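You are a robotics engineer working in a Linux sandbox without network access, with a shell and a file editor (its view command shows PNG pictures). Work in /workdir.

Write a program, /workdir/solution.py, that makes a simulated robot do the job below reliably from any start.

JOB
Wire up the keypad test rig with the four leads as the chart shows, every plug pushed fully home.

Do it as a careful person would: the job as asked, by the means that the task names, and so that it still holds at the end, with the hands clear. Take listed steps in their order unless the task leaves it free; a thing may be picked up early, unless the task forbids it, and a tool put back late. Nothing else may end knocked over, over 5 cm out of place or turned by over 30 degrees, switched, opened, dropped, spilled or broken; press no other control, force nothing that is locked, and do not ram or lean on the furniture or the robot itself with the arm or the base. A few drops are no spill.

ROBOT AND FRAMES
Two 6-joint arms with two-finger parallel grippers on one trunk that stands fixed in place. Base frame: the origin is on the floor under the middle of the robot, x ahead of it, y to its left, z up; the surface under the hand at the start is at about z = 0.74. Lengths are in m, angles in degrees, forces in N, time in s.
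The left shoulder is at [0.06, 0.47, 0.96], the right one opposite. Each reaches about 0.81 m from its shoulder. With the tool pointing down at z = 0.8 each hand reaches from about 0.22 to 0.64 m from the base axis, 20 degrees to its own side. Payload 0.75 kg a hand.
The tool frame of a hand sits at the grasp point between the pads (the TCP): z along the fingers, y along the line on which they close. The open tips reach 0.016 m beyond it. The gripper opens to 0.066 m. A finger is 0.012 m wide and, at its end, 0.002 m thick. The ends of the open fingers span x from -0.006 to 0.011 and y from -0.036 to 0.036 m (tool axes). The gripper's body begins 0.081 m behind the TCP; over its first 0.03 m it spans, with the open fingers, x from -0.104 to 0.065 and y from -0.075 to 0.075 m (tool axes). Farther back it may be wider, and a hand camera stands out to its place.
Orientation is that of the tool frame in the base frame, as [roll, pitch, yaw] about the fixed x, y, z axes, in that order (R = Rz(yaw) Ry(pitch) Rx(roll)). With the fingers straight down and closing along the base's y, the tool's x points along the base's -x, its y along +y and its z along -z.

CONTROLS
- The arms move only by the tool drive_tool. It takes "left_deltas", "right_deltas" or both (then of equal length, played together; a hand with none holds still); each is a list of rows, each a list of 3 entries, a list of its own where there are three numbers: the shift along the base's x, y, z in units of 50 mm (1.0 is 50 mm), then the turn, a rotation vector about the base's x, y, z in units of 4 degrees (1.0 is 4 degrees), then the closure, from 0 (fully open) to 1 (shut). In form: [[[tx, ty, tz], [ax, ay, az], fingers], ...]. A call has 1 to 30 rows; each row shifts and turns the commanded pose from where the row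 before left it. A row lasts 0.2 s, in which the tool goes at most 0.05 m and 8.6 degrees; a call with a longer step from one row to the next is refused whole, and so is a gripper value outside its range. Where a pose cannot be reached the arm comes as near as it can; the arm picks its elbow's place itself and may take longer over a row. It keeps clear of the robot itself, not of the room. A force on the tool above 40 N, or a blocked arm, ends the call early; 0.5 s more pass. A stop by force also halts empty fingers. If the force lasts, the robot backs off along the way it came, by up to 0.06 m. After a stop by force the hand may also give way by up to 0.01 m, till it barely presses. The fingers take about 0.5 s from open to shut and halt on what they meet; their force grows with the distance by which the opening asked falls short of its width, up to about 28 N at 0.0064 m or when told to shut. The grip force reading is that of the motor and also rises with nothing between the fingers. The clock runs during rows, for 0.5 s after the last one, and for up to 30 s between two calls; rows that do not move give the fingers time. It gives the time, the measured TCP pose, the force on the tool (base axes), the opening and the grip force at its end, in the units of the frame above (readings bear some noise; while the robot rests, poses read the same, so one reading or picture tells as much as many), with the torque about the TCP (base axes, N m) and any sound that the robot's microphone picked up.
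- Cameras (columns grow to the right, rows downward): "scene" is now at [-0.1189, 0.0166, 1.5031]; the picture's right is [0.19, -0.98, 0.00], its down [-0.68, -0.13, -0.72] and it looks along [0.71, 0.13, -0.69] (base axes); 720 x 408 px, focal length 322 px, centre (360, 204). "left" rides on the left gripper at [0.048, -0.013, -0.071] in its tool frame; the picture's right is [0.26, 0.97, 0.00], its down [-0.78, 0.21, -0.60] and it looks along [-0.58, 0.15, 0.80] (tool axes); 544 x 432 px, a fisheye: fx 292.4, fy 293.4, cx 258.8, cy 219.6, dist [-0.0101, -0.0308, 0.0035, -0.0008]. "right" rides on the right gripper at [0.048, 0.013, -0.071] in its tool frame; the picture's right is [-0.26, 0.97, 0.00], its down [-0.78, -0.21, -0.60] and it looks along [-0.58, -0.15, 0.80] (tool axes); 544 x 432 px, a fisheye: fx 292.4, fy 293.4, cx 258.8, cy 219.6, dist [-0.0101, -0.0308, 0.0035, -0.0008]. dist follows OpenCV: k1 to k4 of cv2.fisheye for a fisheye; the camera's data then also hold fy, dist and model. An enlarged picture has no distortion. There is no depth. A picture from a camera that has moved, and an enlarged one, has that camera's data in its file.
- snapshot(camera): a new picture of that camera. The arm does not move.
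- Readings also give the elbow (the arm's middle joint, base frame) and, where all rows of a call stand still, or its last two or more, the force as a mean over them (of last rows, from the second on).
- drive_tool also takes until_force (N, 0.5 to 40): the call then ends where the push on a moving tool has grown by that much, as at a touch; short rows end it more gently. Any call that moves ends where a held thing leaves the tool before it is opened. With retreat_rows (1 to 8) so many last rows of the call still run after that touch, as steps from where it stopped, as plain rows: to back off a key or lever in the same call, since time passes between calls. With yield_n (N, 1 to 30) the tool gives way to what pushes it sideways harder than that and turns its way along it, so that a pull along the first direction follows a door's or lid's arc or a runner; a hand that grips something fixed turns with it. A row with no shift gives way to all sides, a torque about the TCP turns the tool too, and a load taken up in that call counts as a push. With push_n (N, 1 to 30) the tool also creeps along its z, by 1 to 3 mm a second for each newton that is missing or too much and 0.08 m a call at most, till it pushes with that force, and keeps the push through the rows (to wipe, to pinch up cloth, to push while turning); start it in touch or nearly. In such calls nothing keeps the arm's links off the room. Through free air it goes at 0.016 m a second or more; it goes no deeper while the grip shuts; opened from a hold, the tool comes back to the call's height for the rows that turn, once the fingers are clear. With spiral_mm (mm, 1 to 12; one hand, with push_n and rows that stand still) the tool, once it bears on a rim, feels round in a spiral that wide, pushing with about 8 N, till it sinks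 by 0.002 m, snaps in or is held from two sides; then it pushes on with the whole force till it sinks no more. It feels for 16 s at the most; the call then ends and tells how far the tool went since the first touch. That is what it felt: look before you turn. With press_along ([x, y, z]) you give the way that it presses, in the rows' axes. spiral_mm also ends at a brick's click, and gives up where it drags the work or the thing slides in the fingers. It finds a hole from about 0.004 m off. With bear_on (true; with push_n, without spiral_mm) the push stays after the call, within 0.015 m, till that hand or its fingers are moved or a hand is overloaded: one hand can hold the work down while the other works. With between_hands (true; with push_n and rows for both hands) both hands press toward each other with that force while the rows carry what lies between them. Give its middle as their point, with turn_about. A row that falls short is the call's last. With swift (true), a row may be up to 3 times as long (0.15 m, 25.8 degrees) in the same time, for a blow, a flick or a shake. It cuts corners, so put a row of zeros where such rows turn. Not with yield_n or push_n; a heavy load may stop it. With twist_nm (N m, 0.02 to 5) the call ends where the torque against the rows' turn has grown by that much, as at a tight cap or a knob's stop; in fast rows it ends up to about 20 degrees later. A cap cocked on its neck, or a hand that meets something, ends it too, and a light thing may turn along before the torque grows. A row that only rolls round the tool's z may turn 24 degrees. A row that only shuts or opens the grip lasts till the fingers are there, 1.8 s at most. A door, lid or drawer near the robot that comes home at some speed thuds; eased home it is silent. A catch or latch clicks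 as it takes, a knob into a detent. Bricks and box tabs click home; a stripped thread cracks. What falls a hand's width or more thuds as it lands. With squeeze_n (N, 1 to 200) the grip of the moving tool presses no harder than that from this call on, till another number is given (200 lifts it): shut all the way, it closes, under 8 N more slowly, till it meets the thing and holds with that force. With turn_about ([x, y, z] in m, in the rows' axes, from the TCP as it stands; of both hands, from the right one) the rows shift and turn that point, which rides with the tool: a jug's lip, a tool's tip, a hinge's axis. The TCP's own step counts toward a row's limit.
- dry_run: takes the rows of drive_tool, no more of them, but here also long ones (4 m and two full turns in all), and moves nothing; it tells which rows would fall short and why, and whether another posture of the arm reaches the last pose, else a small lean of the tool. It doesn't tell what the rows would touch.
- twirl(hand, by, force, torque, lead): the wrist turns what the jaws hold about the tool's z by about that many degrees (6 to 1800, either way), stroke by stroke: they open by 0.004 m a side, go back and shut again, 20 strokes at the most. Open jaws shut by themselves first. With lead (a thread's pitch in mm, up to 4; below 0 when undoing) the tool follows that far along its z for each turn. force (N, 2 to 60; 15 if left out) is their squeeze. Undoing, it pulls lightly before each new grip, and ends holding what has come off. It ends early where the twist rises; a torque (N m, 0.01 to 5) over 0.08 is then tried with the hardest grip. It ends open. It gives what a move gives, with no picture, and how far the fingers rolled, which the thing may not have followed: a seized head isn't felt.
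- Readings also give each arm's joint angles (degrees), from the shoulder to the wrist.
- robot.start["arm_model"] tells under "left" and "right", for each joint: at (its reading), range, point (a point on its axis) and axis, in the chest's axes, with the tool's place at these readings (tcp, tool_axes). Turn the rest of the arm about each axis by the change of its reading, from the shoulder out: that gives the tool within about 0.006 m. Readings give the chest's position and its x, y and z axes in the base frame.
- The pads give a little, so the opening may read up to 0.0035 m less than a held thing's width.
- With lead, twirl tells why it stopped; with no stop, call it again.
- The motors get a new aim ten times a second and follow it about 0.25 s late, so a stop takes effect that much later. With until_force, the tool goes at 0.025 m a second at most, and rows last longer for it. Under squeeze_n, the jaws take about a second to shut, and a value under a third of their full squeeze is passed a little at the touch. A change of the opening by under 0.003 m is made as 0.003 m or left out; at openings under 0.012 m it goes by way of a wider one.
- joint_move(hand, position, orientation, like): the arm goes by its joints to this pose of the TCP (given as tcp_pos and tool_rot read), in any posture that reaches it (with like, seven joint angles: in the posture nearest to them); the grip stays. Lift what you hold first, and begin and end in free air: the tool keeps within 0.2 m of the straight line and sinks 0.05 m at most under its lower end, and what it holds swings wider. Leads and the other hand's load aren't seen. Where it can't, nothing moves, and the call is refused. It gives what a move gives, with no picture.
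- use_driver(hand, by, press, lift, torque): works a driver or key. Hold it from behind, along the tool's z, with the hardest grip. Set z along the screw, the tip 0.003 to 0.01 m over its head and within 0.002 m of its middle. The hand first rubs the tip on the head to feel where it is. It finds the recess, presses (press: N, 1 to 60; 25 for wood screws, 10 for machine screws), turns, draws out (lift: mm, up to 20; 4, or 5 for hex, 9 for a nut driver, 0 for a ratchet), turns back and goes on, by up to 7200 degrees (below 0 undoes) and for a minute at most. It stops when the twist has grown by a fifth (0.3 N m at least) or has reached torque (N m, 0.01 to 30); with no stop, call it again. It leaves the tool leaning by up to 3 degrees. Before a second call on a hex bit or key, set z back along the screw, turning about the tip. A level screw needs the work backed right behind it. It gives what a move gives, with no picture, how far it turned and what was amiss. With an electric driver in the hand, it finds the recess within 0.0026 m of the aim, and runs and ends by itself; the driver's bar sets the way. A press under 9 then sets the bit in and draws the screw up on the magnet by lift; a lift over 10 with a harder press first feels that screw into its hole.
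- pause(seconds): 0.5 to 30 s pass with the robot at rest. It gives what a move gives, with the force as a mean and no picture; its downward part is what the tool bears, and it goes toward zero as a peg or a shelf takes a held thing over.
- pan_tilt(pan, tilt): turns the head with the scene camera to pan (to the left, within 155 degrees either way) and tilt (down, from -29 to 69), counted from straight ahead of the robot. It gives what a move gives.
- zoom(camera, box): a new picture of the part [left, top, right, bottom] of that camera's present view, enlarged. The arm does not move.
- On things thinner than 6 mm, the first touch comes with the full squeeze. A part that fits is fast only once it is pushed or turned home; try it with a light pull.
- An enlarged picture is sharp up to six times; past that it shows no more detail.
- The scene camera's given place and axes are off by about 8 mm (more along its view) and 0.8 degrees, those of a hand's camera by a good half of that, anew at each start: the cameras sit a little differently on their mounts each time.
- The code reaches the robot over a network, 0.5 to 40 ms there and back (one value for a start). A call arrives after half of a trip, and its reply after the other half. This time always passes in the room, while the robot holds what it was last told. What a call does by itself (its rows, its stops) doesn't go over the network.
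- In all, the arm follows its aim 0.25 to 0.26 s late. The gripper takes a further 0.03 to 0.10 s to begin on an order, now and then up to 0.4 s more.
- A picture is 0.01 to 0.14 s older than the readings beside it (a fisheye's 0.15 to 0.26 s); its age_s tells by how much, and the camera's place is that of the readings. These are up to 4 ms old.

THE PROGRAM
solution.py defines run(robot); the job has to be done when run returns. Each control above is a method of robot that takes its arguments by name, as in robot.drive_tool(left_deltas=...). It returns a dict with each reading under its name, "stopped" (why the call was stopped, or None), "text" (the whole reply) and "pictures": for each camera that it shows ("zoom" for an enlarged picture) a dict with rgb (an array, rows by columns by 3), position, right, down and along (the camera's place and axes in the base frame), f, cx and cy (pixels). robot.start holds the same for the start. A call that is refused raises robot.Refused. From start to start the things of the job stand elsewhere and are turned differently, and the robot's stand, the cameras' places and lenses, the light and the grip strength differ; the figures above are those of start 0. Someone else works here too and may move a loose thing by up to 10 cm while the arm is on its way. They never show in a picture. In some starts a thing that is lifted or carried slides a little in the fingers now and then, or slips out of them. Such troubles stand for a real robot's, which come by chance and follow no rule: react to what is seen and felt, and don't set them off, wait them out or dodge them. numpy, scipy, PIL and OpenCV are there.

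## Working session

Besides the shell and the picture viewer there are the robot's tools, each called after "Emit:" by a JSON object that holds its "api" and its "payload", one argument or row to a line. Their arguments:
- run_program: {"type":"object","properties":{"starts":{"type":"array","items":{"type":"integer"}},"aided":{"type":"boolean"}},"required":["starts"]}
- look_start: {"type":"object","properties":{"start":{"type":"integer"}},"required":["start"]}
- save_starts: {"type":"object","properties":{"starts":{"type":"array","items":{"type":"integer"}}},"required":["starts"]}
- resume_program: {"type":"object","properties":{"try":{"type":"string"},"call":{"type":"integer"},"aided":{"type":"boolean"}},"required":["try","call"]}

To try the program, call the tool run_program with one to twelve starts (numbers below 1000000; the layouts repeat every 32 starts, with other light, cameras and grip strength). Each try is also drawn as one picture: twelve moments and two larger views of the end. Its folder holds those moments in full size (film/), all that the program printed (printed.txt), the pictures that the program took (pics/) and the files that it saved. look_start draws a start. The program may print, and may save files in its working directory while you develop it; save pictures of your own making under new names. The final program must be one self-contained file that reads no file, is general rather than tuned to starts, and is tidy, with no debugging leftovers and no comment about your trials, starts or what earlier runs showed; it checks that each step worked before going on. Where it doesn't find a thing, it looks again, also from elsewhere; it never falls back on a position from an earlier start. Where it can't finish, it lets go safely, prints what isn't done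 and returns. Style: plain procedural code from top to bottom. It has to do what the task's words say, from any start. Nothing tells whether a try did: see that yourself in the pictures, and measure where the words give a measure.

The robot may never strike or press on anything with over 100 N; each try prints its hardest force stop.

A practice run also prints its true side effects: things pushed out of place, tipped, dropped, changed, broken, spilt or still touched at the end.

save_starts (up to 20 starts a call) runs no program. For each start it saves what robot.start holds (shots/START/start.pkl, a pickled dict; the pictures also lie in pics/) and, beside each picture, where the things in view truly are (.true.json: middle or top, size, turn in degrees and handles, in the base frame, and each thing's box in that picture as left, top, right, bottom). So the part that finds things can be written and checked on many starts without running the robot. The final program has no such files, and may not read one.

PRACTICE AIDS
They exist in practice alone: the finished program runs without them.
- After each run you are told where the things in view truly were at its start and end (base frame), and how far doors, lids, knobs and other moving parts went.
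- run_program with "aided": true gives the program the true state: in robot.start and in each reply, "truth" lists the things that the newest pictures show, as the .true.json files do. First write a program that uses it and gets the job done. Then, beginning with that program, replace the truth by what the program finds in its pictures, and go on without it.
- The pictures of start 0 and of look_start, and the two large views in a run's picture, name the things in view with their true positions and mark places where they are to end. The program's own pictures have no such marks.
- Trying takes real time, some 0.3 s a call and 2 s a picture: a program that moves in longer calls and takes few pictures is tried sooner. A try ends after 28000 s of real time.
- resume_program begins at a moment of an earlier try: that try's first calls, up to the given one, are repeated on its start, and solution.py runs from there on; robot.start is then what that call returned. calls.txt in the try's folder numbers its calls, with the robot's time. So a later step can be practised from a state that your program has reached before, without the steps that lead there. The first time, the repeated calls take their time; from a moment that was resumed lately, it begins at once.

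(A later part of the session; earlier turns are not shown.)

```bash
cd /workdir/dev; cat p1_vision.py p2_rig.py
```

```text
import functools
import itertools

import cv2
import numpy as np
from scipy.optimize import least_squares
from scipy.spatial.transform import Rotation
from scipy.stats import theilslopes

TABLE_Z = 0.74
UP = np.array([0.0, 0.0, 1.0])
# Log chroma (red-green, blue-yellow) of each lead against the bench top.
HUES = {"red": (0.78, -0.34), "yellow": (0.11, -0.95), "green": (-0.56, 0.04), "blue": (-0.52, 0.96)}
# Plug frame: origin in the front of the body, x toward the tip, y across, z up.
PLUGS = {
    "red": dict(flat=False, half=(0.006, 0.006), pin=0.010, cable=0.32, sway=(0, 0.4), play=0.0007),
    "green": dict(flat=False, half=(0.006, 0.006), pin=0.014, cable=0.43, sway=(1, 1), play=0.0004),
    "yellow": dict(flat=True, half=(0.008, 0.0065), pin=0.013, cable=0.43, sway=(1, 1), play=0.00085),
    "blue": dict(flat=True, half=(0.008, 0.0065), pin=0.013, cable=0.5, sway=(1, 1), play=0.00085),
}
BODY, SLEEVE = 0.028, 0.010


def debug(*a, **k): HOOK[0](*a, **k)  # DEV
from dbg import pp, extra  # DEV
HOOK = [lambda *a, **k: None]  # DEV


def turn(vector):
    return Rotation.from_rotvec(vector).as_matrix()


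def turn_vector(matrix):
    return Rotation.from_matrix(matrix).as_rotvec()


def frame(rotation, origin):
    pose = np.eye(4)
    pose[:3, :3], pose[:3, 3] = rotation, origin
    return pose


def apply(pose, points):
    return np.asarray(points, float) @ pose[:3, :3].T + pose[:3, 3]


def inverse(pose):
    return frame(pose[:3, :3].T, -pose[:3, :3].T @ pose[:3, 3])


def nudged(pose, step):
    """The pose turned by step[:3] and shifted by step[3:] in its own axes."""
    return pose @ frame(turn(step[:3]), step[3:])


def camera_pose(picture):
    axes = np.column_stack([picture["right"], picture["down"], picture["along"]])
    u, _, vt = np.linalg.svd(axes)
    return frame(u @ vt, picture["position"])


def project(picture, points):
    """Pixels of points that are given in the camera's axes."""
    points = np.asarray(points, float)
    x, y, z = points[..., 0], points[..., 1], points[..., 2]
    if picture.get("model") == "fisheye":
        side = np.maximum(np.hypot(x, y), 1e-9)
        angle = np.arctan2(side, z)
        scale = angle * np.polyval([*picture["dist"][::-1], 1.0], np.minimum(angle, 1.3) ** 2) / side
    else:
        scale = 1.0 / np.maximum(z, 1e-4)
    return np.stack([picture["cx"] - 0.5 + picture["f"] * x * scale,
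                     picture["cy"] - 0.5 + picture.get("fy", picture["f"]) * y * scale], -1)


def sample(image, pixels):
    pixels = np.clip(pixels, -100, 5000).astype(np.float32)
    return cv2.remap(image, pixels[..., 0], pixels[..., 1], cv2.INTER_LINEAR)


def chroma(rgb, bench):
    level = np.log((np.asarray(rgb, np.float32) + 8) / (np.float32(bench) + 8))
    return np.stack([level[..., 0] - level[..., 1], level[..., 2] - (level[..., 0] + level[..., 1]) / 2], -1)


def colour_score(rgb, bench, colour):
    """About 1 on a lead of this colour, 0 or less on everything else."""
    hue = np.float32(HUES[colour])
    seen = chroma(rgb, bench)
    along = seen @ hue / (hue @ hue)
    across = np.abs(seen @ np.float32([hue[1], -hue[0]])) / (hue @ hue)
    return np.clip(along - 1.5 * np.maximum(across - 0.15 * np.maximum(along, 0) - 0.08, 0), 0, 1)


def pixel_ray(picture, u, v):
    """Direction of a pixel of an undistorted picture, in the camera's axes."""
    ray = np.array([(u + 0.5 - picture["cx"]) / picture["f"], (v + 0.5 - picture["cy"]) / picture["f"], 1.0])
    return ray / np.linalg.norm(ray)


def ring(x, radius, count=32):
    angle = np.arange(count) * 2 * np.pi / count
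    return np.stack([np.full(count, x), radius * np.cos(angle), radius * np.sin(angle)], -1)


def plug_shape(colour):
    """Convex parts of a plug: those whose outline counts (body, sleeve) and those that hide it (cable)."""
    half = PLUGS[colour]["half"]
    if PLUGS[colour]["flat"]:
        rounding = 0.0016
        ball = np.array([[x, y, z] for x in range(3) for y in range(3) for z in range(3) if x + y + z], float)
        corner = np.array([BODY / 2, *half]) + rounding * (ball / np.linalg.norm(ball, axis=1, keepdims=True) - 1)
        body = np.vstack([corner * [a, b, c] for a in (-1, 1) for b in (-1, 1) for c in (-1, 1)]) - [BODY / 2, 0, 0]
    else:
        body = np.vstack([ring(0, half[0] - 0.0002), ring(-0.0002, half[0]),
                          ring(0.0005 - BODY, half[0]), ring(-BODY, half[0] - 0.0005)])
    end = -BODY - SLEEVE
    return [body, np.vstack([ring(-BODY, 0.00385), ring(end, 0.003)])], [np.vstack([ring(end, 0.0024), ring(end - 0.01, 0.004)])]


FINGER = np.array([-0.00295, 0.00707, 0.00168, -0.342, 0.193, 0.095, 0.461])


def finger_slice(gap, side, back):
    front, rear, thick, to_front, to_rear, to_inner, to_outer = FINGER
    return [[x, side * (gap / 2 + y), 0.016 - back] for x in (front + to_front * back, rear + to_rear * back)
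            for y in (to_inner * back, thick + to_outer * back)]


def finger_shape(gap):
    """Convex parts of the fingers in the tool frame: their ends, and what lies behind these."""
    return [[np.array(finger_slice(gap, side, a) + finger_slice(gap, side, b)) for side in (-1, 1)]
            for a, b in ((0.0, 0.025), (0.022, 0.068))]


def outline(picture, shape, pose, spacing):
    """Points of a shape that lie on its outline in the picture, and the outward normals there."""
    parts = shape[0] + shape[1]
    pixels = [project(picture, apply(pose, part)).astype(np.float32) for part in parts]
    hulls = [cv2.convexHull(p, returnPoints=False).ravel() for p in pixels]
    points, normals = [], []
    for k in range(len(shape[0])):
        corners, flat = parts[k][hulls[k]], pixels[k][hulls[k]]
        edges = np.roll(flat, -1, 0) - flat
        lengths = np.linalg.norm(edges, axis=1) + 1e-6
        ends = np.cumsum(lengths)
        for s in np.arange(0, min(ends[-1], 600 * spacing), spacing):
            i = np.searchsorted(ends, s)
            share = 1 - (ends[i] - s) / lengths[i]
            at = tuple(float(v) for v in flat[i] + share * edges[i])
            if all(cv2.pointPolygonTest(pixels[j][hulls[j]], at, True) < -spacing / 2
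                   for j in range(len(parts)) if j != k):
                points.append(corners[i] + share * (corners[(i + 1) % len(corners)] - corners[i]))
                normals.append(np.array([edges[i][1], -edges[i][0]]) / lengths[i])
    return np.reshape(points, (-1, 3)), np.reshape(normals, (-1, 2))


def find_edges(rgb, score, pixels, normals, reach):
    """Along each normal, where the score drops; and whether it does so clearly."""
    steps = np.arange(-reach - 4, reach + 5)
    lines = pixels[:, None] + steps[None, :, None] * normals[:, None]
    drop = cv2.filter2D(sample(score, lines), -1, np.float32([[1, 1, 1, 1, 0, -1, -1, -1, -1]]) / 4)
    best = (drop[:, 4:-4] * (1 - 0.3 * np.abs(steps[4:-4]) / reach)).argmax(1) + 4
    change = np.linalg.norm(np.gradient(sample(rgb, lines), axis=1), axis=2)
    weight = change ** 3 * (np.abs(np.arange(len(steps)) - best[:, None]) <= 3) + 1e-9
    found = pixels + ((weight * steps).sum(1) / weight.sum(1))[:, None] * normals
    inside = (found > 4).all(1) & (found < np.array(rgb.shape[1::-1]) - 5).all(1)
    return found, (drop[np.arange(len(pixels)), best] > 0.25) & inside


def fit_shape(picture, score, shape, guess, sigma, reaches=(0.003, 0.0015, 0.0008, 0.0005)):
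    """Pose of a shape in the camera from its outline, and the share of the outline that fits."""
    rgb = cv2.GaussianBlur(picture["rgb"].astype(np.float32), (0, 0), 0.8)
    score = cv2.GaussianBlur(score, (0, 0), 0.8)
    step, share = np.zeros(6), 0.0
    per_metre = picture["f"] / np.linalg.norm(guess[:3, 3])
    for reach in reaches:
        pose = nudged(guess, step)
        points, normals = outline(picture, shape, pose, max(2.0, 0.0005 * per_metre))
        if len(points) < 12:
            return guess, 0.0
        found, clear = find_edges(rgb, score, project(picture, apply(pose, points)), normals,
                                  max(2, int(reach * per_metre)))
        if clear.sum() < 10:
            return guess, 0.0

        def miss(trial):
            return ((project(picture, apply(nudged(guess, trial), points)) - found) * normals).sum(1)[clear] / per_metre

        soft = max(reach / 4, 0.00012)

        def costs(trial):
            misses = miss(trial) / soft
            return np.r_[np.sign(misses) * np.sqrt(np.log1p(misses ** 2)) * soft / 0.0003, trial / sigma]

        step = least_squares(costs, step, x_scale=[0.05] * 3 + [0.001] * 3).x
        share = (np.abs(miss(step)) < max(0.0004, 1.2 / per_metre)).sum() / len(points)
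    return nudged(guess, step), share


def silhouette(picture, parts, pose):
    mask = np.zeros(picture["rgb"].shape[:2], np.uint8)
    for part in parts:
        hull = cv2.convexHull(np.clip(project(picture, apply(pose, part)), -2000, 3000).astype(np.float32))
        cv2.fillConvexPoly(mask, np.round(hull).astype(np.int32), 1)
    return mask


def spot_shape(picture, score, shape, guess):
    """The guess swung about the camera to where the score shows the shape best, and how well it does."""
    filled, hidden = [silhouette(picture, parts, guess)[::2, ::2] for parts in shape]
    if filled.sum() < 20:
        return guess, 0.0
    margin = max(2, int(0.0015 * picture["f"] / np.linalg.norm(guess[:3, 3])))
    around = cv2.dilate(filled, cv2.getStructuringElement(cv2.MORPH_ELLIPSE, (2 * margin + 1,) * 2)) > (filled | hidden)
    x, y, w, h = cv2.boundingRect(filled | around)
    kernel = (filled / filled.sum() - 0.7 * around / around.sum())[y:y + h, x:x + w].astype(np.float32)
    match = cv2.filter2D(np.clip(score[::2, ::2] / 0.6, 0, 1), -1, kernel, borderType=cv2.BORDER_CONSTANT)
    _, best, _, at = cv2.minMaxLoc(match)
    swing = np.cross(pixel_ray(picture, 2 * (x + w // 2), 2 * (y + h // 2)), pixel_ray(picture, 2 * at[0], 2 * at[1]))
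    return frame(guess[:3, :3], turn(swing) @ guess[:3, 3]), best
from p1_vision import *

# Rig frame: origin on the fixture's front, midway along its row of sockets; x into the boxes, z up.
SOCKET_HEIGHT = 0.045
SOCKETS = {"A": 0.328, "B": 0.276, "C": 0.224, "TRIG": 0.172, "ROWS": 0.078, "COLS": 0.026,
           "START": -0.026, "LAMP": -0.078, "5 V": -0.169, "12 V": -0.221}
SOCKET_RADIUS = {"TRIG": 0.0022, "START": 0.0022, "LAMP": 0.0034, "5 V": 0.0034, "12 V": 0.0034}
# Middle, width, top, paint, ink, and the print (text, left, right, top, bottom in mm from the middle).
BOXES = [
    (0.250, 0.230, 0.079, (155, 158, 150), (35, 35, 33),
     [("MATRIX", -70.2, -5, 73.2, 60.8), ("TESTER", 0.4, 70.1, 73.2, 60.8), ("", -57.5, 57.5, 54.4, 34.1),
      ("A", -83, -73, 27.5, 16.6), ("B", -30.7, -20.8, 27.5, 16.6), ("C", 21, 30.8, 27.5, 16.6),
      ("TRIG", 60.2, 95.3, 27.5, 16.6)]),
    (0.0, 0.230, 0.056, (45, 78, 120), (200, 200, 195),
     [("KEYPAD", -77.9, -5.3, 49, 35.6), ("FIXTURE", 1.6, 78.2, 49, 35.6), ("ROWS", -98.7, -56.7, 27.3, 16.7),
      ("COLS", -46.3, -5.3, 27.5, 16.5), ("START", 5.1, 47.6, 27.1, 17.1), ("LAMP", 57.5, 99.4, 27.5, 16.5)]),
    (-0.195, 0.120, 0.067, (52, 52, 54), (200, 200, 195),
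     [("LAMP", -49.2, -10.1, 57.4, 46.5), ("SUPPLY", -5.7, 49.2, 57.4, 46.5), ("5", -37.3, -29.4, 27.5, 16.3),
      ("V", -24.9, -14.6, 27.5, 16.3), ("12", 11.1, 27.4, 27.5, 16.1), ("V", 31.9, 42.2, 27.5, 16.1)]),
]
BOX_DEPTH = 0.13
TEXEL = 0.0005
FACE_CORNER = np.array([0.415, 0.125])
FACE_SIZE = (420, 1440)
# Places of the sockets on the chart, in widths of its blue panel from that panel's middle.
CHART_DOTS = [-1.445, -1.22, -0.99, -0.76, -0.342, -0.116, 0.116, 0.342, 0.74, 0.973]


def texel(y, z):
    return (FACE_CORNER - [y, z]) / TEXEL


def face_point(texels):
    texels = np.asarray(texels, float)
    return np.concatenate([np.zeros_like(texels[..., :1]), FACE_CORNER - texels * TEXEL], -1)


def face_view(picture, rig):
    """The picture as it falls on the plane of the box fronts; rig is the rig's pose in the camera."""
    rows, columns = np.mgrid[:FACE_SIZE[0], :FACE_SIZE[1]]
    return sample(picture["rgb"], project(picture, apply(rig, face_point(np.stack([columns, rows], -1)))))


def detail(rgb, blur=1.0):
    grey = np.log(cv2.cvtColor(rgb, cv2.COLOR_RGB2GRAY).astype(np.float32) + 25)
    return cv2.GaussianBlur(grey, (0, 0), blur) - cv2.GaussianBlur(grey, (0, 0), 6)


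def sketch_faces():
    """A drawing of the three box fronts, and the patches (column, row, half width, half height) with print."""
    fine = 4
    image = np.full((FACE_SIZE[0] * fine, FACE_SIZE[1] * fine, 3), (120, 115, 98), np.uint8)
    patches = []

    def at(y, z):
        return tuple(int(v) for v in np.round((texel(y, z) + 0.5) * fine))

    for middle, width, lid, paint, ink, words in BOXES:
        cv2.rectangle(image, at(middle + width / 2, lid), at(middle - width / 2, -SOCKET_HEIGHT), paint, -1)
        for text, left, right, top, bottom in words:
            (u0, v0), (u1, v1) = at(middle - left / 1000, top / 1000), at(middle - right / 1000, bottom / 1000)
            glyphs = np.zeros((160, 700), np.uint8) if text else np.ones((1, 1), np.uint8)
            if text:
                cv2.putText(glyphs, text, (20, 120), cv2.FONT_HERSHEY_SIMPLEX, 4, 1, 15)
            x, y, w, h = cv2.boundingRect(glyphs)
            image[v0:v1, u0:u1][cv2.resize(glyphs[y:y + h, x:x + w], (u1 - u0, v1 - v0)) > 0] = ink
            patches.append(np.array([u0 + u1, v0 + v1, u1 - u0 + 8 * fine, v1 - v0 + 8 * fine]) // (2 * fine))
    for name, y in SOCKETS.items():
        for rim, paint in ((0.0007, (150, 150, 145)), (0.0, (35, 33, 28))):
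            if name in SOCKET_RADIUS:
                cv2.circle(image, at(y, 0), round((SOCKET_RADIUS[name] + rim) / TEXEL * fine), paint, -1)
            else:
                cv2.rectangle(image, at(y + 0.0064 + rim, 0.0044 + rim), at(y - 0.0064 - rim, -0.0044 - rim), paint, -1)
        patches.append(np.array([*np.round(texel(y, 0)), *((12, 12) if name in SOCKET_RADIUS else (19, 15))], int))
    return cv2.resize(image, FACE_SIZE[::-1], interpolation=cv2.INTER_AREA), np.array(patches)


def likeness(seen, known, patch, reach):
    """How well a patch of the known face fits the seen one, for each shift up to reach texels."""
    u, v, w, h = patch
    window = cv2.getRectSubPix(seen, (int(2 * (w + reach) + 1), int(2 * (h + reach) + 1)), (float(u), float(v)))
    window = window + np.random.default_rng(0).normal(0, 0.002, window.shape).astype(np.float32)
    return cv2.matchTemplate(window, known[v - h:v + h + 1, u - w:u + w + 1], cv2.TM_CCOEFF_NORMED)


def peak(scores):
    """Height of the highest point and its offset from the middle; height 0 if it lies on the border."""
    _, best, _, (u, v) = cv2.minMaxLoc(scores)
    if not (0 < u < scores.shape[1] - 1 and 0 < v < scores.shape[0] - 1):
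        return 0.0, np.zeros(2)
    fraction = [0.5 * (a - b) / min(a - 2 * best + b, -1e-9)
                for a, b in ((scores[v, u - 1], scores[v, u + 1]), (scores[v - 1, u], scores[v + 1, u]))]
    return best, np.array([u, v]) + fraction - (np.array(scores.shape[::-1]) - 1) / 2


def match_face(picture, rig, known, patches, reach, least, blur):
    """Points of the rig that the picture shows, with their pixels."""
    height, width = picture["rgb"].shape[:2]
    pixels = project(picture, apply(rig, face_point(patches[:, :2])))
    patches = patches[((pixels > 0) & (pixels < [width, height])).all(1)]
    seen = detail(face_view(picture, rig), blur)
    maps = [likeness(seen, known, patch, reach) for patch in patches]
    if reach > 20 and maps:
        votes = sum(cv2.dilate(np.maximum(m - 0.5, 0) ** 2, np.ones((7, 7))) for m in maps)
        u, v = cv2.minMaxLoc(cv2.GaussianBlur(votes, (0, 0), 3))[3]
        near = np.hypot(*(np.mgrid[:2 * reach + 1, :2 * reach + 1] - np.array([v, u])[:, None, None])) < 12
        maps = [m - np.float32(0.5) * ~near for m in maps]
    peaks = [peak(m) for m in maps]
    found = [(patch[:2], patch[:2] + shift) for patch, (best, shift) in zip(patches, peaks) if best > least]
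    found = np.reshape(found, (-1, 2, 2))
    return face_point(found[:, 0]), project(picture, apply(rig, face_point(found[:, 1])))


def fit_faces(pictures, guess, sigma, known, patches, reaches, least, blur=1.0):
    """Pose of the rig in a camera from the print on the box fronts, and the rig's points that agree with it."""
    step = np.zeros(6)

    def pose(trial):
        return frame(turn(trial[:3]), trial[3:]) @ guess

    for reach in reaches:
        matches = [match_face(picture, pose(step), known, patches, reach, least, blur) for picture in pictures]
        points = np.vstack([m[0] for m in matches])
        if len(points) < 3:
            return guess, points[:0]

        def miss(trial):
            return np.vstack([(project(picture, apply(pose(trial), p)) - pixels) / picture["f"]
                              * np.linalg.norm(apply(guess, p), axis=1, keepdims=True)
                              for picture, (p, pixels) in zip(pictures, matches)])

        soft = 0.0002 + 0.00004 * reach

        def costs(trial):
            misses = miss(trial).ravel() / soft
            return np.r_[np.sign(misses) * np.sqrt(np.log1p(misses ** 2)) * 1.5, trial / sigma]

        step = least_squares(costs, step, x_scale=[0.02] * 3 + [0.002] * 3).x
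    return pose(step), points[np.linalg.norm(miss(step), axis=1) < 0.0008]


def spot_rig(picture, sketch):
    """Rough place of the rig in the base frame from a wide picture, and how well it fits."""
    (u0, v0), (u1, v1) = texel(0.375, 0.08).astype(int), texel(-0.265, -0.05).astype(int)
    shrink = 6
    drawing = cv2.resize(sketch[v0:v1, u0:u1], None, fx=1 / shrink, fy=1 / shrink, interpolation=cv2.INTER_AREA)
    camera = camera_pose(picture)
    best, place = 0.0, None
    for x in np.arange(0.34, 0.72, 0.02):
        rows, columns = np.mgrid[-12:drawing.shape[0] + 12, :480] * TEXEL * shrink
        top = TABLE_Z + SOCKET_HEIGHT + face_point([u0, v0])[2]
        plane = np.stack([np.full(rows.shape, x), 0.8 - columns, top - rows], -1)
        view = sample(picture["rgb"], project(picture, apply(inverse(camera), plane)))
        _, score, _, (u, v) = cv2.minMaxLoc(cv2.matchTemplate(view, drawing, cv2.TM_CCOEFF_NORMED))
        if score > best:
            ray = plane[v, u] - face_point([u0, v0]) - camera[:3, 3]
            best, place = score, camera[:3, 3] + ray * (TABLE_Z + SOCKET_HEIGHT - camera[2, 3]) / ray[2]
    return place, best


def chart_wiring(picture, rig):
    """The two sockets that the chart joins with each colour, or None if it can't be read."""
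    rows, columns = np.mgrid[-200:100, -300:300] * 0.001
    plane = np.stack([0.28 - 0.26 * rows, 0.04 - columns, 0.21 - 0.97 * rows], -1)
    view = sample(picture["rgb"], project(picture, apply(rig, plane)))
    paper = np.percentile(view[200:260, 200:400].reshape(-1, 3), 70, axis=0) * [1.02, 1.0, 0.88]
    blue = (colour_score(view, paper, "blue") > 0.4).astype(np.uint8)
    blue = cv2.morphologyEx(cv2.morphologyEx(blue, cv2.MORPH_CLOSE, np.ones((5, 5))), cv2.MORPH_OPEN, np.ones((9, 9)))
    count, _, stats, _ = cv2.connectedComponentsWithStats(blue)
    if count < 2:
        return None
    x, y, w, h, _ = stats[1 + stats[1:, 4].argmax()]
    wiring = {colour: [] for colour in HUES}
    for name, dot in zip(SOCKETS, CHART_DOTS):
        stub = cv2.getRectSubPix(view, (21, 9), (float(x + w * (0.5 + dot)), float(y + h + 0.06 * w)))
        scores = {colour: np.median(colour_score(stub, paper, colour).max(1)) for colour in HUES}
        colour = max(scores, key=scores.get)
        if scores[colour] > 0.4 and PLUGS[colour]["flat"] != (name in SOCKET_RADIUS):
            wiring[colour].append(name)
    return wiring if all(len(ends) == 2 for ends in wiring.values()) else None
```

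```bash
cd /workdir/dev; cat p2b_bench.py p3_motion.py p4_setup.py
```

```text
from p2_rig import *

# The map of the bench has a cell for each mm: rows run back from the box fronts, columns from left to right.
MAP_CORNER = np.array([0.0, 0.53])
MAP_SIZE = (345, 950)
CELL = 0.001


def map_cell(points):
    """Column and row of points of the rig frame."""
    return ((MAP_CORNER - np.asarray(points)[..., :2]) / CELL)[..., ::-1]


def map_point(column, row):
    """The point of the rig frame, at half a plug's height over the bench, that a cell shows."""
    return np.stack([MAP_CORNER[0] - row * CELL, MAP_CORNER[1] - column * CELL, 0 * row + 0.008 - SOCKET_HEIGHT], -1)


def bench_map(pictures, rig):
    """The bench from above, put together from pictures of one camera; rig is the rig's pose in that camera."""
    points = apply(rig, map_point(*np.mgrid[:MAP_SIZE[0], :MAP_SIZE[1]][::-1]))
    view, best = np.zeros((*MAP_SIZE, 3), np.uint8), np.full(MAP_SIZE, 1.0)
    for picture in pictures:
        pixels = project(picture, points)
        off_centre = np.abs(2 * pixels / picture["rgb"].shape[1::-1] - 1).max(2)
        nearer = off_centre < best
        view[nearer], best[nearer] = sample(picture["rgb"], pixels)[nearer], off_centre[nearer]
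    return view


def lead_scores(view, bench):
    scores = {colour: colour_score(cv2.GaussianBlur(view, (0, 0), 0.7), bench, colour) for colour in HUES}
    strongest = np.max(list(scores.values()), axis=0)
    for score in scores.values():
        score[(score < strongest) | (view.max(2) < 0.3 * max(bench))] = 0
        score[:5] = 0
    return scores


def plug_kernel(colour, heading):
    """Weights that give about 1 on a plug with this heading, and about a half on a piece of cable."""
    rows, columns = np.mgrid[-30:31, -30:31] * CELL
    along = -rows * np.cos(heading) - columns * np.sin(heading)
    across = np.abs(rows * np.sin(heading) - columns * np.cos(heading))
    half = PLUGS[colour]["half"][0]
    zones = [(0.55, (np.abs(along) < 0.012) & (across < half - 0.0005) & (across > 0.003)),
             (0.2, (np.abs(along) < 0.012) & (across <= 0.003)),
             (0.25, (along < -0.016) & (along > -0.03) & (across < 0.002)),
             (-0.4, (np.abs(along) < 0.014) & (across > half + 0.004) & (across < half + 0.008)),
             (-0.2, (along < -0.018) & (along > -0.026) & (across > 0.0065) & (across < 0.01)),
             (-0.4, (along > 0.018) & (along < 0.028) & (across < half))]
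    return sum(weight * zone / zone.sum() for weight, zone in zones).astype(np.float32)


def find_plugs(scores, colour):
    """Poses in the rig frame of what looks like plugs on the bench, with how well each shows."""
    lead = np.clip((scores[colour] - 0.2) / 0.35, 0, 1)
    crossing = cv2.dilate(np.max([scores[other] for other in PLUGS if other != colour], axis=0), np.ones((3, 3))) > 0.3
    lead[crossing] = cv2.morphologyEx(lead, cv2.MORPH_CLOSE, cv2.getStructuringElement(cv2.MORPH_ELLIPSE, (13, 13)))[crossing]
    headings = np.radians(np.arange(0, 360, 10))
    fits = np.array([cv2.filter2D(lead, -1, plug_kernel(colour, h), borderType=cv2.BORDER_CONSTANT) for h in headings])
    best, plugs = fits.max(0), []
    best[:7] = 0
    for _ in range(5):
        _, quality, _, (column, row) = cv2.minMaxLoc(best)
        if quality < (0.68 if plugs else 0.6):
            break
        k, r, c = np.nonzero((fits > quality - 0.06) & (best > 0))
        same = (np.hypot(r - row, c - column) < 8) & (np.cos(headings[k] - headings[fits[:, row, column].argmax()]) > 0)
        weight = (fits[k, r, c] - quality + 0.06) * same
        axes = turn(UP * np.angle(weight @ np.exp(1j * headings[k])))
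        middle = map_point(weight @ c / weight.sum(), weight @ r / weight.sum())
        tip = middle + axes[:, 0] * (BODY / 2 + PLUGS[colour]["pin"])
        if tip[0] < 0.004 or tip[1] > 0.39:  # otherwise it sits in a socket
            plugs.append((frame(axes, middle + axes[:, 0] * BODY / 2), quality))
        front, rear = np.round(map_cell(middle + np.outer([0.008, -0.026], axes[:, 0]))).astype(int).tolist()
        cv2.line(best, front, rear, 0.0, 20)
    return plugs
from p2b_bench import *

OPEN_GAP = 0.066
FINGERS_DOWN = np.diag([-1.0, 1.0, -1.0])
JOINTS = [0, 1, 3, 4, 5, 6]
STIFFNESS = np.array([85, 210, 300, 50, 50, 40])  # N m / rad
SHOULDER = np.array([0.06, 0.47, 0.96])
ARM_LENGTH = 0.606
WRIST = np.array([0.0, 0.0, -0.2])  # in the tool frame
AHEAD = np.array([1.0, 0.0, 0.0])
state = {}


def call(control, **arguments):
    reply = getattr(state["robot"], control)(**arguments)
    state["calls"] = state.get("calls", 0) + 1  # DEV
    if "truth" in reply and reply.get("pictures"): state["truth"] = reply["truth"]  # DEV
    if "left_tcp_pos" in reply:
        state["reading"] = reply
    return reply


def read_pose(hand="left"):
    reading = state["reading"]
    return frame(Rotation.from_euler("xyz", reading[hand + "_tool_rot"], degrees=True).as_matrix(),
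                 reading[hand + "_tcp_pos"])


def as_read(pose, bias):
    """What the arm reads when the tool is at a pose of the rig frame; bias holds the turn and the shift between them."""
    return frame(bias[:3, :3] @ pose[:3, :3], pose[:3, 3] + bias[:3, 3])


def tool_pose():
    """The tool in the rig frame."""
    pose, bias = read_pose(), state["bias"]
    return frame(bias[:3, :3].T @ pose[:3, :3], pose[:3, 3] - bias[:3, 3])


def learn_bias(pose):
    """Sets the bias from the pose in the rig frame at which the tool is seen to be."""
    read = read_pose()
    state["bias"] = frame(read[:3, :3] @ pose[:3, :3].T, read[:3, 3] - pose[:3, 3])


def hand_camera():
    return tool_pose() @ inverse(state["mount"])


def tool_force():
    return np.array(state["reading"]["left_contact_force"])


def finger_gap():
    return state["reading"]["left_finger_gap"]


def arm_pose(changes):
    """The tool's pose by the arm's model with the joints turned on by so many rad, and its Jacobian."""
    model, angles = state["robot"].start["arm_model"]["left"], state["reading"]["left_joint angles"]
    link, axes, points = frame(np.eye(3), state["reading"]["chest position"]), [], []
    for joint, change in zip(JOINTS, changes):
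        axis, point = np.array(model["axis"][joint]), np.array(model["point"][joint])
        axes.append(link[:3, :3] @ axis)
        points.append(apply(link, point))
        swing = turn(axis * (np.radians(angles[joint] - model["at"][joint]) + change))
        link = link @ frame(swing, point - swing @ point)
    tool = frame(link[:3, :3], apply(link, model["tcp"]))
    return tool, np.vstack([np.cross(axes, tool[:3, 3] - points).T, np.transpose(axes)])


def wind_up(load):
    """How far the command has to lie beyond the tool for the soft joints to put this force and torque on it."""
    tool, jacobian = arm_pose(np.zeros(6))
    return difference(tool, arm_pose(jacobian.T @ load / STIFFNESS)[0])


def difference(start, goal):
    return np.r_[goal[:3, 3] - start[:3, 3], turn_vector(goal[:3, :3] @ start[:3, :3].T)]


def shifted(pose, shift):
    return frame(pose[:3, :3], pose[:3, 3] + shift)


def aim(heading, tilt, roll=0.0):
    """Tool axes with the fingers tilted toward a heading and closing across it (degrees)."""
    return Rotation.from_euler("ZXY", [heading, roll, -tilt], degrees=True).as_matrix() @ FINGERS_DOWN


def aim_angles(pose, around=0.0):
    """Heading, tilt and roll of the tool, with the heading within half a turn of a given one."""
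    heading, roll, tilt = Rotation.from_matrix(pose[:3, :3] @ FINGERS_DOWN).as_euler("ZXY", degrees=True)
    return np.array([(heading - around + 180) % 360 - 180 + around, -tilt, roll])


def posture(pose):
    """Bearing and distance of the wrist from the shoulder, and how far the tool bends down from the forearm."""
    x, y, z = offset = apply(pose, WRIST) - SHOULDER
    radius, distance = np.hypot(x, y), np.linalg.norm(offset)
    forearm = np.arccos(min(1.0, distance / ARM_LENGTH)) - np.arctan2(z, radius)
    tool = np.arctan2(-pose[2, 2], pose[:2, 2] @ offset[:2] / radius)
    return np.degrees(np.arctan2(y, x)), distance, np.degrees(tool - forearm)


def path(start, goal, pace):
    """Poses up to the goal, at most pace metres apart; the tilt gives way where the wrist would stretch and flip."""
    first, last = (aim_angles(pose, posture(pose)[0]) for pose in (start, goal))
    count = int(max(np.linalg.norm(goal[:3, 3] - start[:3, 3]) / pace, np.abs(last - first).sum() / 6)) + 1
    poses = []
    for share in np.arange(1, count + 1) / count:
        angles, place = first + share * (last - first), start[:3, 3] + share * (goal[:3, 3] - start[:3, 3])
        while angles[1] > 0 and posture(frame(aim(*angles), place))[2] < 5:
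            angles[1] -= 1
        poses.append(frame(aim(*angles), place))
    return poses


def drive(steps, hand="left", **options):
    """Plays steps (shift in m, turn in rad) with the hand's present closure."""
    rows = []
    for step in np.array(steps, float):
        parts = int(max(np.linalg.norm(step[:3]) / 0.045, np.degrees(np.linalg.norm(step[3:])) / 8)) + 1
        rows += [[(step[:3] / parts / 0.05).tolist(), (np.degrees(step[3:]) / parts / 4).tolist(), state["closure"]]] * parts
    for first in range(0, len(rows), 30):
        reply = call("drive_tool", **{hand + "_deltas": rows[first:first + 30]}, **options)
        if reply["stopped"]:
            debug("STOP", reply["stopped"][:90])
            break
    return reply


def rest(rows):
    return [np.zeros(6)] * rows


def travel(*goals, pace=0.025, hand="left"):
    """Moves the hand through poses of the base frame, reckoned from its reading; tells whether nothing stopped it."""
    poses = [read_pose(hand)]
    for goal in goals:
        poses += path(poses[-1], goal, pace)
    return not drive(list(map(difference, poses, poses[1:])) + rest(2), hand)["stopped"]


def move(*goals, pace=0.025):
    """The same for poses of the rig frame."""
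    return travel(*(as_read(goal, state["bias"]) for goal in goals), pace=pace)


def want_gap(gap):
    state["closure"] = float(np.clip(1 - gap / OPEN_GAP, 0, 1))


def set_gap(gap):
    want_gap(gap)
    drive(rest(3))


def close_up(camera, point, half):
    """An enlarged picture that shows half metres around a point given in the camera's axes."""
    lens = state["lens"][camera]
    size = np.array(lens["rgb"].shape[1::-1])
    extent = lens["f"] * half / np.linalg.norm(point) * (size / size[1] if camera == "scene" else np.ones(2))
    extent = np.minimum(extent * max(1.0, size[0] / 12 / extent[0]), size / 2)
    middle = np.clip(project(lens, point), extent, size - extent)
    return call("zoom", camera=camera, box=np.r_[middle - extent, middle + extent].round(1).tolist())["pictures"]["zoom"]
from p3_motion import *

PARKED = {"left": frame(aim(0, 0), [0.24, 0.50, 1.0]), "right": frame(aim(0, 0), [0.26, -0.38, 1.0])}
REACH = 0.578


def grasp_pose(tilt, swing=0.0, roll=0.0):
    """The tool in the frame of a plug on the bench, with the fingers' lower corners down at the bench."""
    rotation = aim(swing, tilt, roll)
    return frame(rotation, [-0.014, 0, 0] + aim(swing, 0, roll) @ [0.006, 0, 0.006] - rotation @ [0.007, 0, 0.016])


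def calibrate():
    """Finds how the hand's camera sits to its fingertips, and the colour of the bench in that camera."""
    nominal = state["mount"]
    for place in ([0.27, 0.40, 0.90], [0.30, 0.35, 0.90], [0.27, 0.30, 0.92]):
        want_gap(0.04)
        travel(frame(aim(0, 0), place))
        picture = close_up("left", apply(nominal, [0, 0, 0.008]), 0.045)
        rgb = picture["rgb"].astype(np.float32)
        bench = np.median(rgb[100:220, 140:400].reshape(-1, 3), axis=0)
        dark = np.clip(3 - 4 * rgb.mean(2) / bench.mean(), 0, 1).astype(np.float32)
        shape = finger_shape(finger_gap())
        guess, _ = spot_shape(picture, dark, shape, nominal)
        mount, share = fit_shape(picture, dark, shape, guess, np.array([0.005] * 3 + [0.01] * 3),
                                 (0.005, 0.003, 0.0015, 0.0008, 0.0005))
        debug("mount", share, (inverse(nominal) @ mount)[:3, 3] * 1000, bench)
        if share > 0.6:
            state["mount"], state["bench"]["left"] = mount, bench
            return True
    return False


def boxes_picture(rig):
    return close_up("scene", apply(rig, [-0.02, 0.08, 0]), 0.18)


def survey_rig():
    """Finds the boxes, learns their fronts and reads the chart, all with the head's camera."""
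    sketch, patches = sketch_faces()
    for pan, tilt in ((12, 46), (0, 42), (25, 44), (-20, 44), (45, 44)):
        call("pan_tilt", pan=pan, tilt=tilt)
        wide = state["lens"]["scene"] = call("snapshot", camera="scene")["pictures"]["scene"]
        place, likely = spot_rig(wide, sketch)
        if likely < 0.5:
            continue
        guess = inverse(camera_pose(wide)) @ frame(np.eye(3), place)
        pictures = [close_up("scene", apply(guess, [0, box[0], 0.02]), 0.095) for box in BOXES]
        seen, points = fit_faces(pictures, guess, np.full(6, 0.03), detail(sketch, 1.6), patches, (40, 12, 5, 4), 0.5, 1.6)
        if len(points) < 0.8 * len(patches):
            continue
        wiring = chart_wiring(close_up("scene", apply(seen, [0.28, 0.04, 0.23]), 0.2), seen)
        if wiring is None:
            continue
        face = face_view(pictures[0], seen)
        for picture, (middle, width, *_) in list(zip(pictures, BOXES))[1:]:
            column = int(texel(middle + width / 2 + 0.01, 0)[0])
            face[:, column:] = face_view(picture, seen)[:, column:]
        known = detail(face)
        printed = np.zeros(FACE_SIZE, np.uint8)
        for u, v, w, h in patches[:-len(SOCKETS)]:
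            printed[v - h + 4:v + h - 3, u - w + 4:u + w - 3] = 1
        corners = cv2.goodFeaturesToTrack(known, 400, 0.02, 9, mask=printed, blockSize=9).reshape(-1, 2)
        marks = np.vstack([np.hstack([corners.astype(int), np.full((len(corners), 2), 10)]), patches[-len(SOCKETS):]])
        sockets = {name: face_point(patch[:2] + peak(likeness(known, detail(sketch), patch, 3))[1])
                   for name, patch in zip(SOCKETS, patches[-len(SOCKETS):])}
        floor = np.stack(np.meshgrid(np.arange(-0.25, -0.03, 0.01), np.arange(-0.2, 0.35, 0.01), [-SOCKET_HEIGHT]), -1)
        state["bench"]["scene"] = np.median(sample(wide["rgb"], project(wide, apply(seen, floor[:, :, 0]))), axis=(0, 1))
        state.update(bias=frame(np.eye(3), place), rig_in_head=seen, face=face, marks=marks, sockets=sockets, wiring=wiring,
                     empty=boxes_picture(seen)["rgb"])
        state["rig0"] = state["bias"]  # DEV
        debug("rig", likely, len(points), place * 1000, len(marks), wiring)
        debug("sockets", np.array([sockets[name][1:] - [y, 0] for name, y in SOCKETS.items()]).T * 1000)
        return True
    return False


def seat_pose(name, back, roll):
    """Pose in the rig's frame of a plug whose body lies this far before a socket."""
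    return frame(turn([np.radians(roll), 0, 0]), state["sockets"][name] - [back, 0, 0])


def least_roll(name, bias, grasp):
    """How far to roll a round plug for the arm to reach its socket with neither elbow nor wrist stretched."""
    for roll in range(0, -50, -5):
        distance = posture(as_read(seat_pose(name, 0, roll) @ grasp, bias))[1]
        next_bend = posture(as_read(seat_pose(name, 0.05, roll - 5) @ grasp, bias))[2]
        if name not in SOCKET_RADIUS or distance < REACH - 0.033 or (next_bend < 11 and distance < REACH):
            break
    return roll


def best_tilt(name, bias):
    """The tilt of the fingers for a socket: less where the wrist would come near to being stretched."""
    return 26 if posture(as_read(seat_pose(name, 0.04, 0) @ grasp_pose(26), bias))[2] > 10 else 20


def local_bias(point):
    """The bias of the arm's readings as it was found nearest to a point of the rig frame."""
    return state["local"][min(state["local"], key=lambda name: abs(SOCKETS[name] - point[1]))]


def register(name, distance):
    """Looks at a socket with the empty hand, from afar and from near, to learn the bias of the arm's readings just there."""
    grasp = grasp_pose(state["tilt"][name])
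    for back, up, reaches in ((distance, 0.025, (110, 16, 5)), (0.035, 0.0, (24, 8, 4))):
        move(shifted(seat_pose(name, back, least_roll(name, state["bias"], grasp)) @ grasp, UP * up))
        guess = inverse(hand_camera())
        picture = close_up("left", apply(guess, state["sockets"][name] + [0, 0, 0.015]), 0.09)
        pose, points = fit_faces([picture], guess, np.array([0.05] * 3 + [0.02] * 3), detail(state["face"]), state["marks"],
                                 reaches, 0.7)
        debug("reg", name, 0, len(points), pp(state["bias"]), tool_force(), show=(picture, points, pose))
        if len(points) < 14:
            return
        learn_bias(inverse(pose) @ state["mount"])
        state["local"][name] = state["bias"]


def register_sockets():
    """Does so for all sockets on the chart; tells whether the hand's camera found the boxes at all."""
    want_gap(OPEN_GAP)
    state["tilt"] = {name: best_tilt(name, state["bias"]) for name in SOCKETS}
    # The leftmost socket has little print around it, so it isn't the one to begin with.
    leftmost, second, *rest_of_row = [name for name in SOCKETS if any(name in ends for ends in state["wiring"].values())]
    names = [second, leftmost, *rest_of_row]
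    for distance, name in itertools.product((0.08, 0.1, 0.12), names):
        if name not in state["local"]:
            register(name, distance)
    move(shifted(tool_pose(), [-0.06, 0, 0.12]))
    if state["local"]:
        state["local"] = {name: local_bias(state["sockets"][name]) for name in names}
    return bool(state["local"])


def begin(robot):
    state.clear()
    state.update(robot=robot, reading=robot.start, closure=0.0, lens=dict(robot.start["pictures"]), bench={}, local={},
                 snapped={}, seated={}, tried=[])
    state["mount"] = inverse(camera_pose(state["lens"]["left"])) @ read_pose()
    travel(PARKED["right"], hand="right")
    if not calibrate():
        return False
    travel(PARKED["left"])
    return survey_rig() and register_sockets()
```

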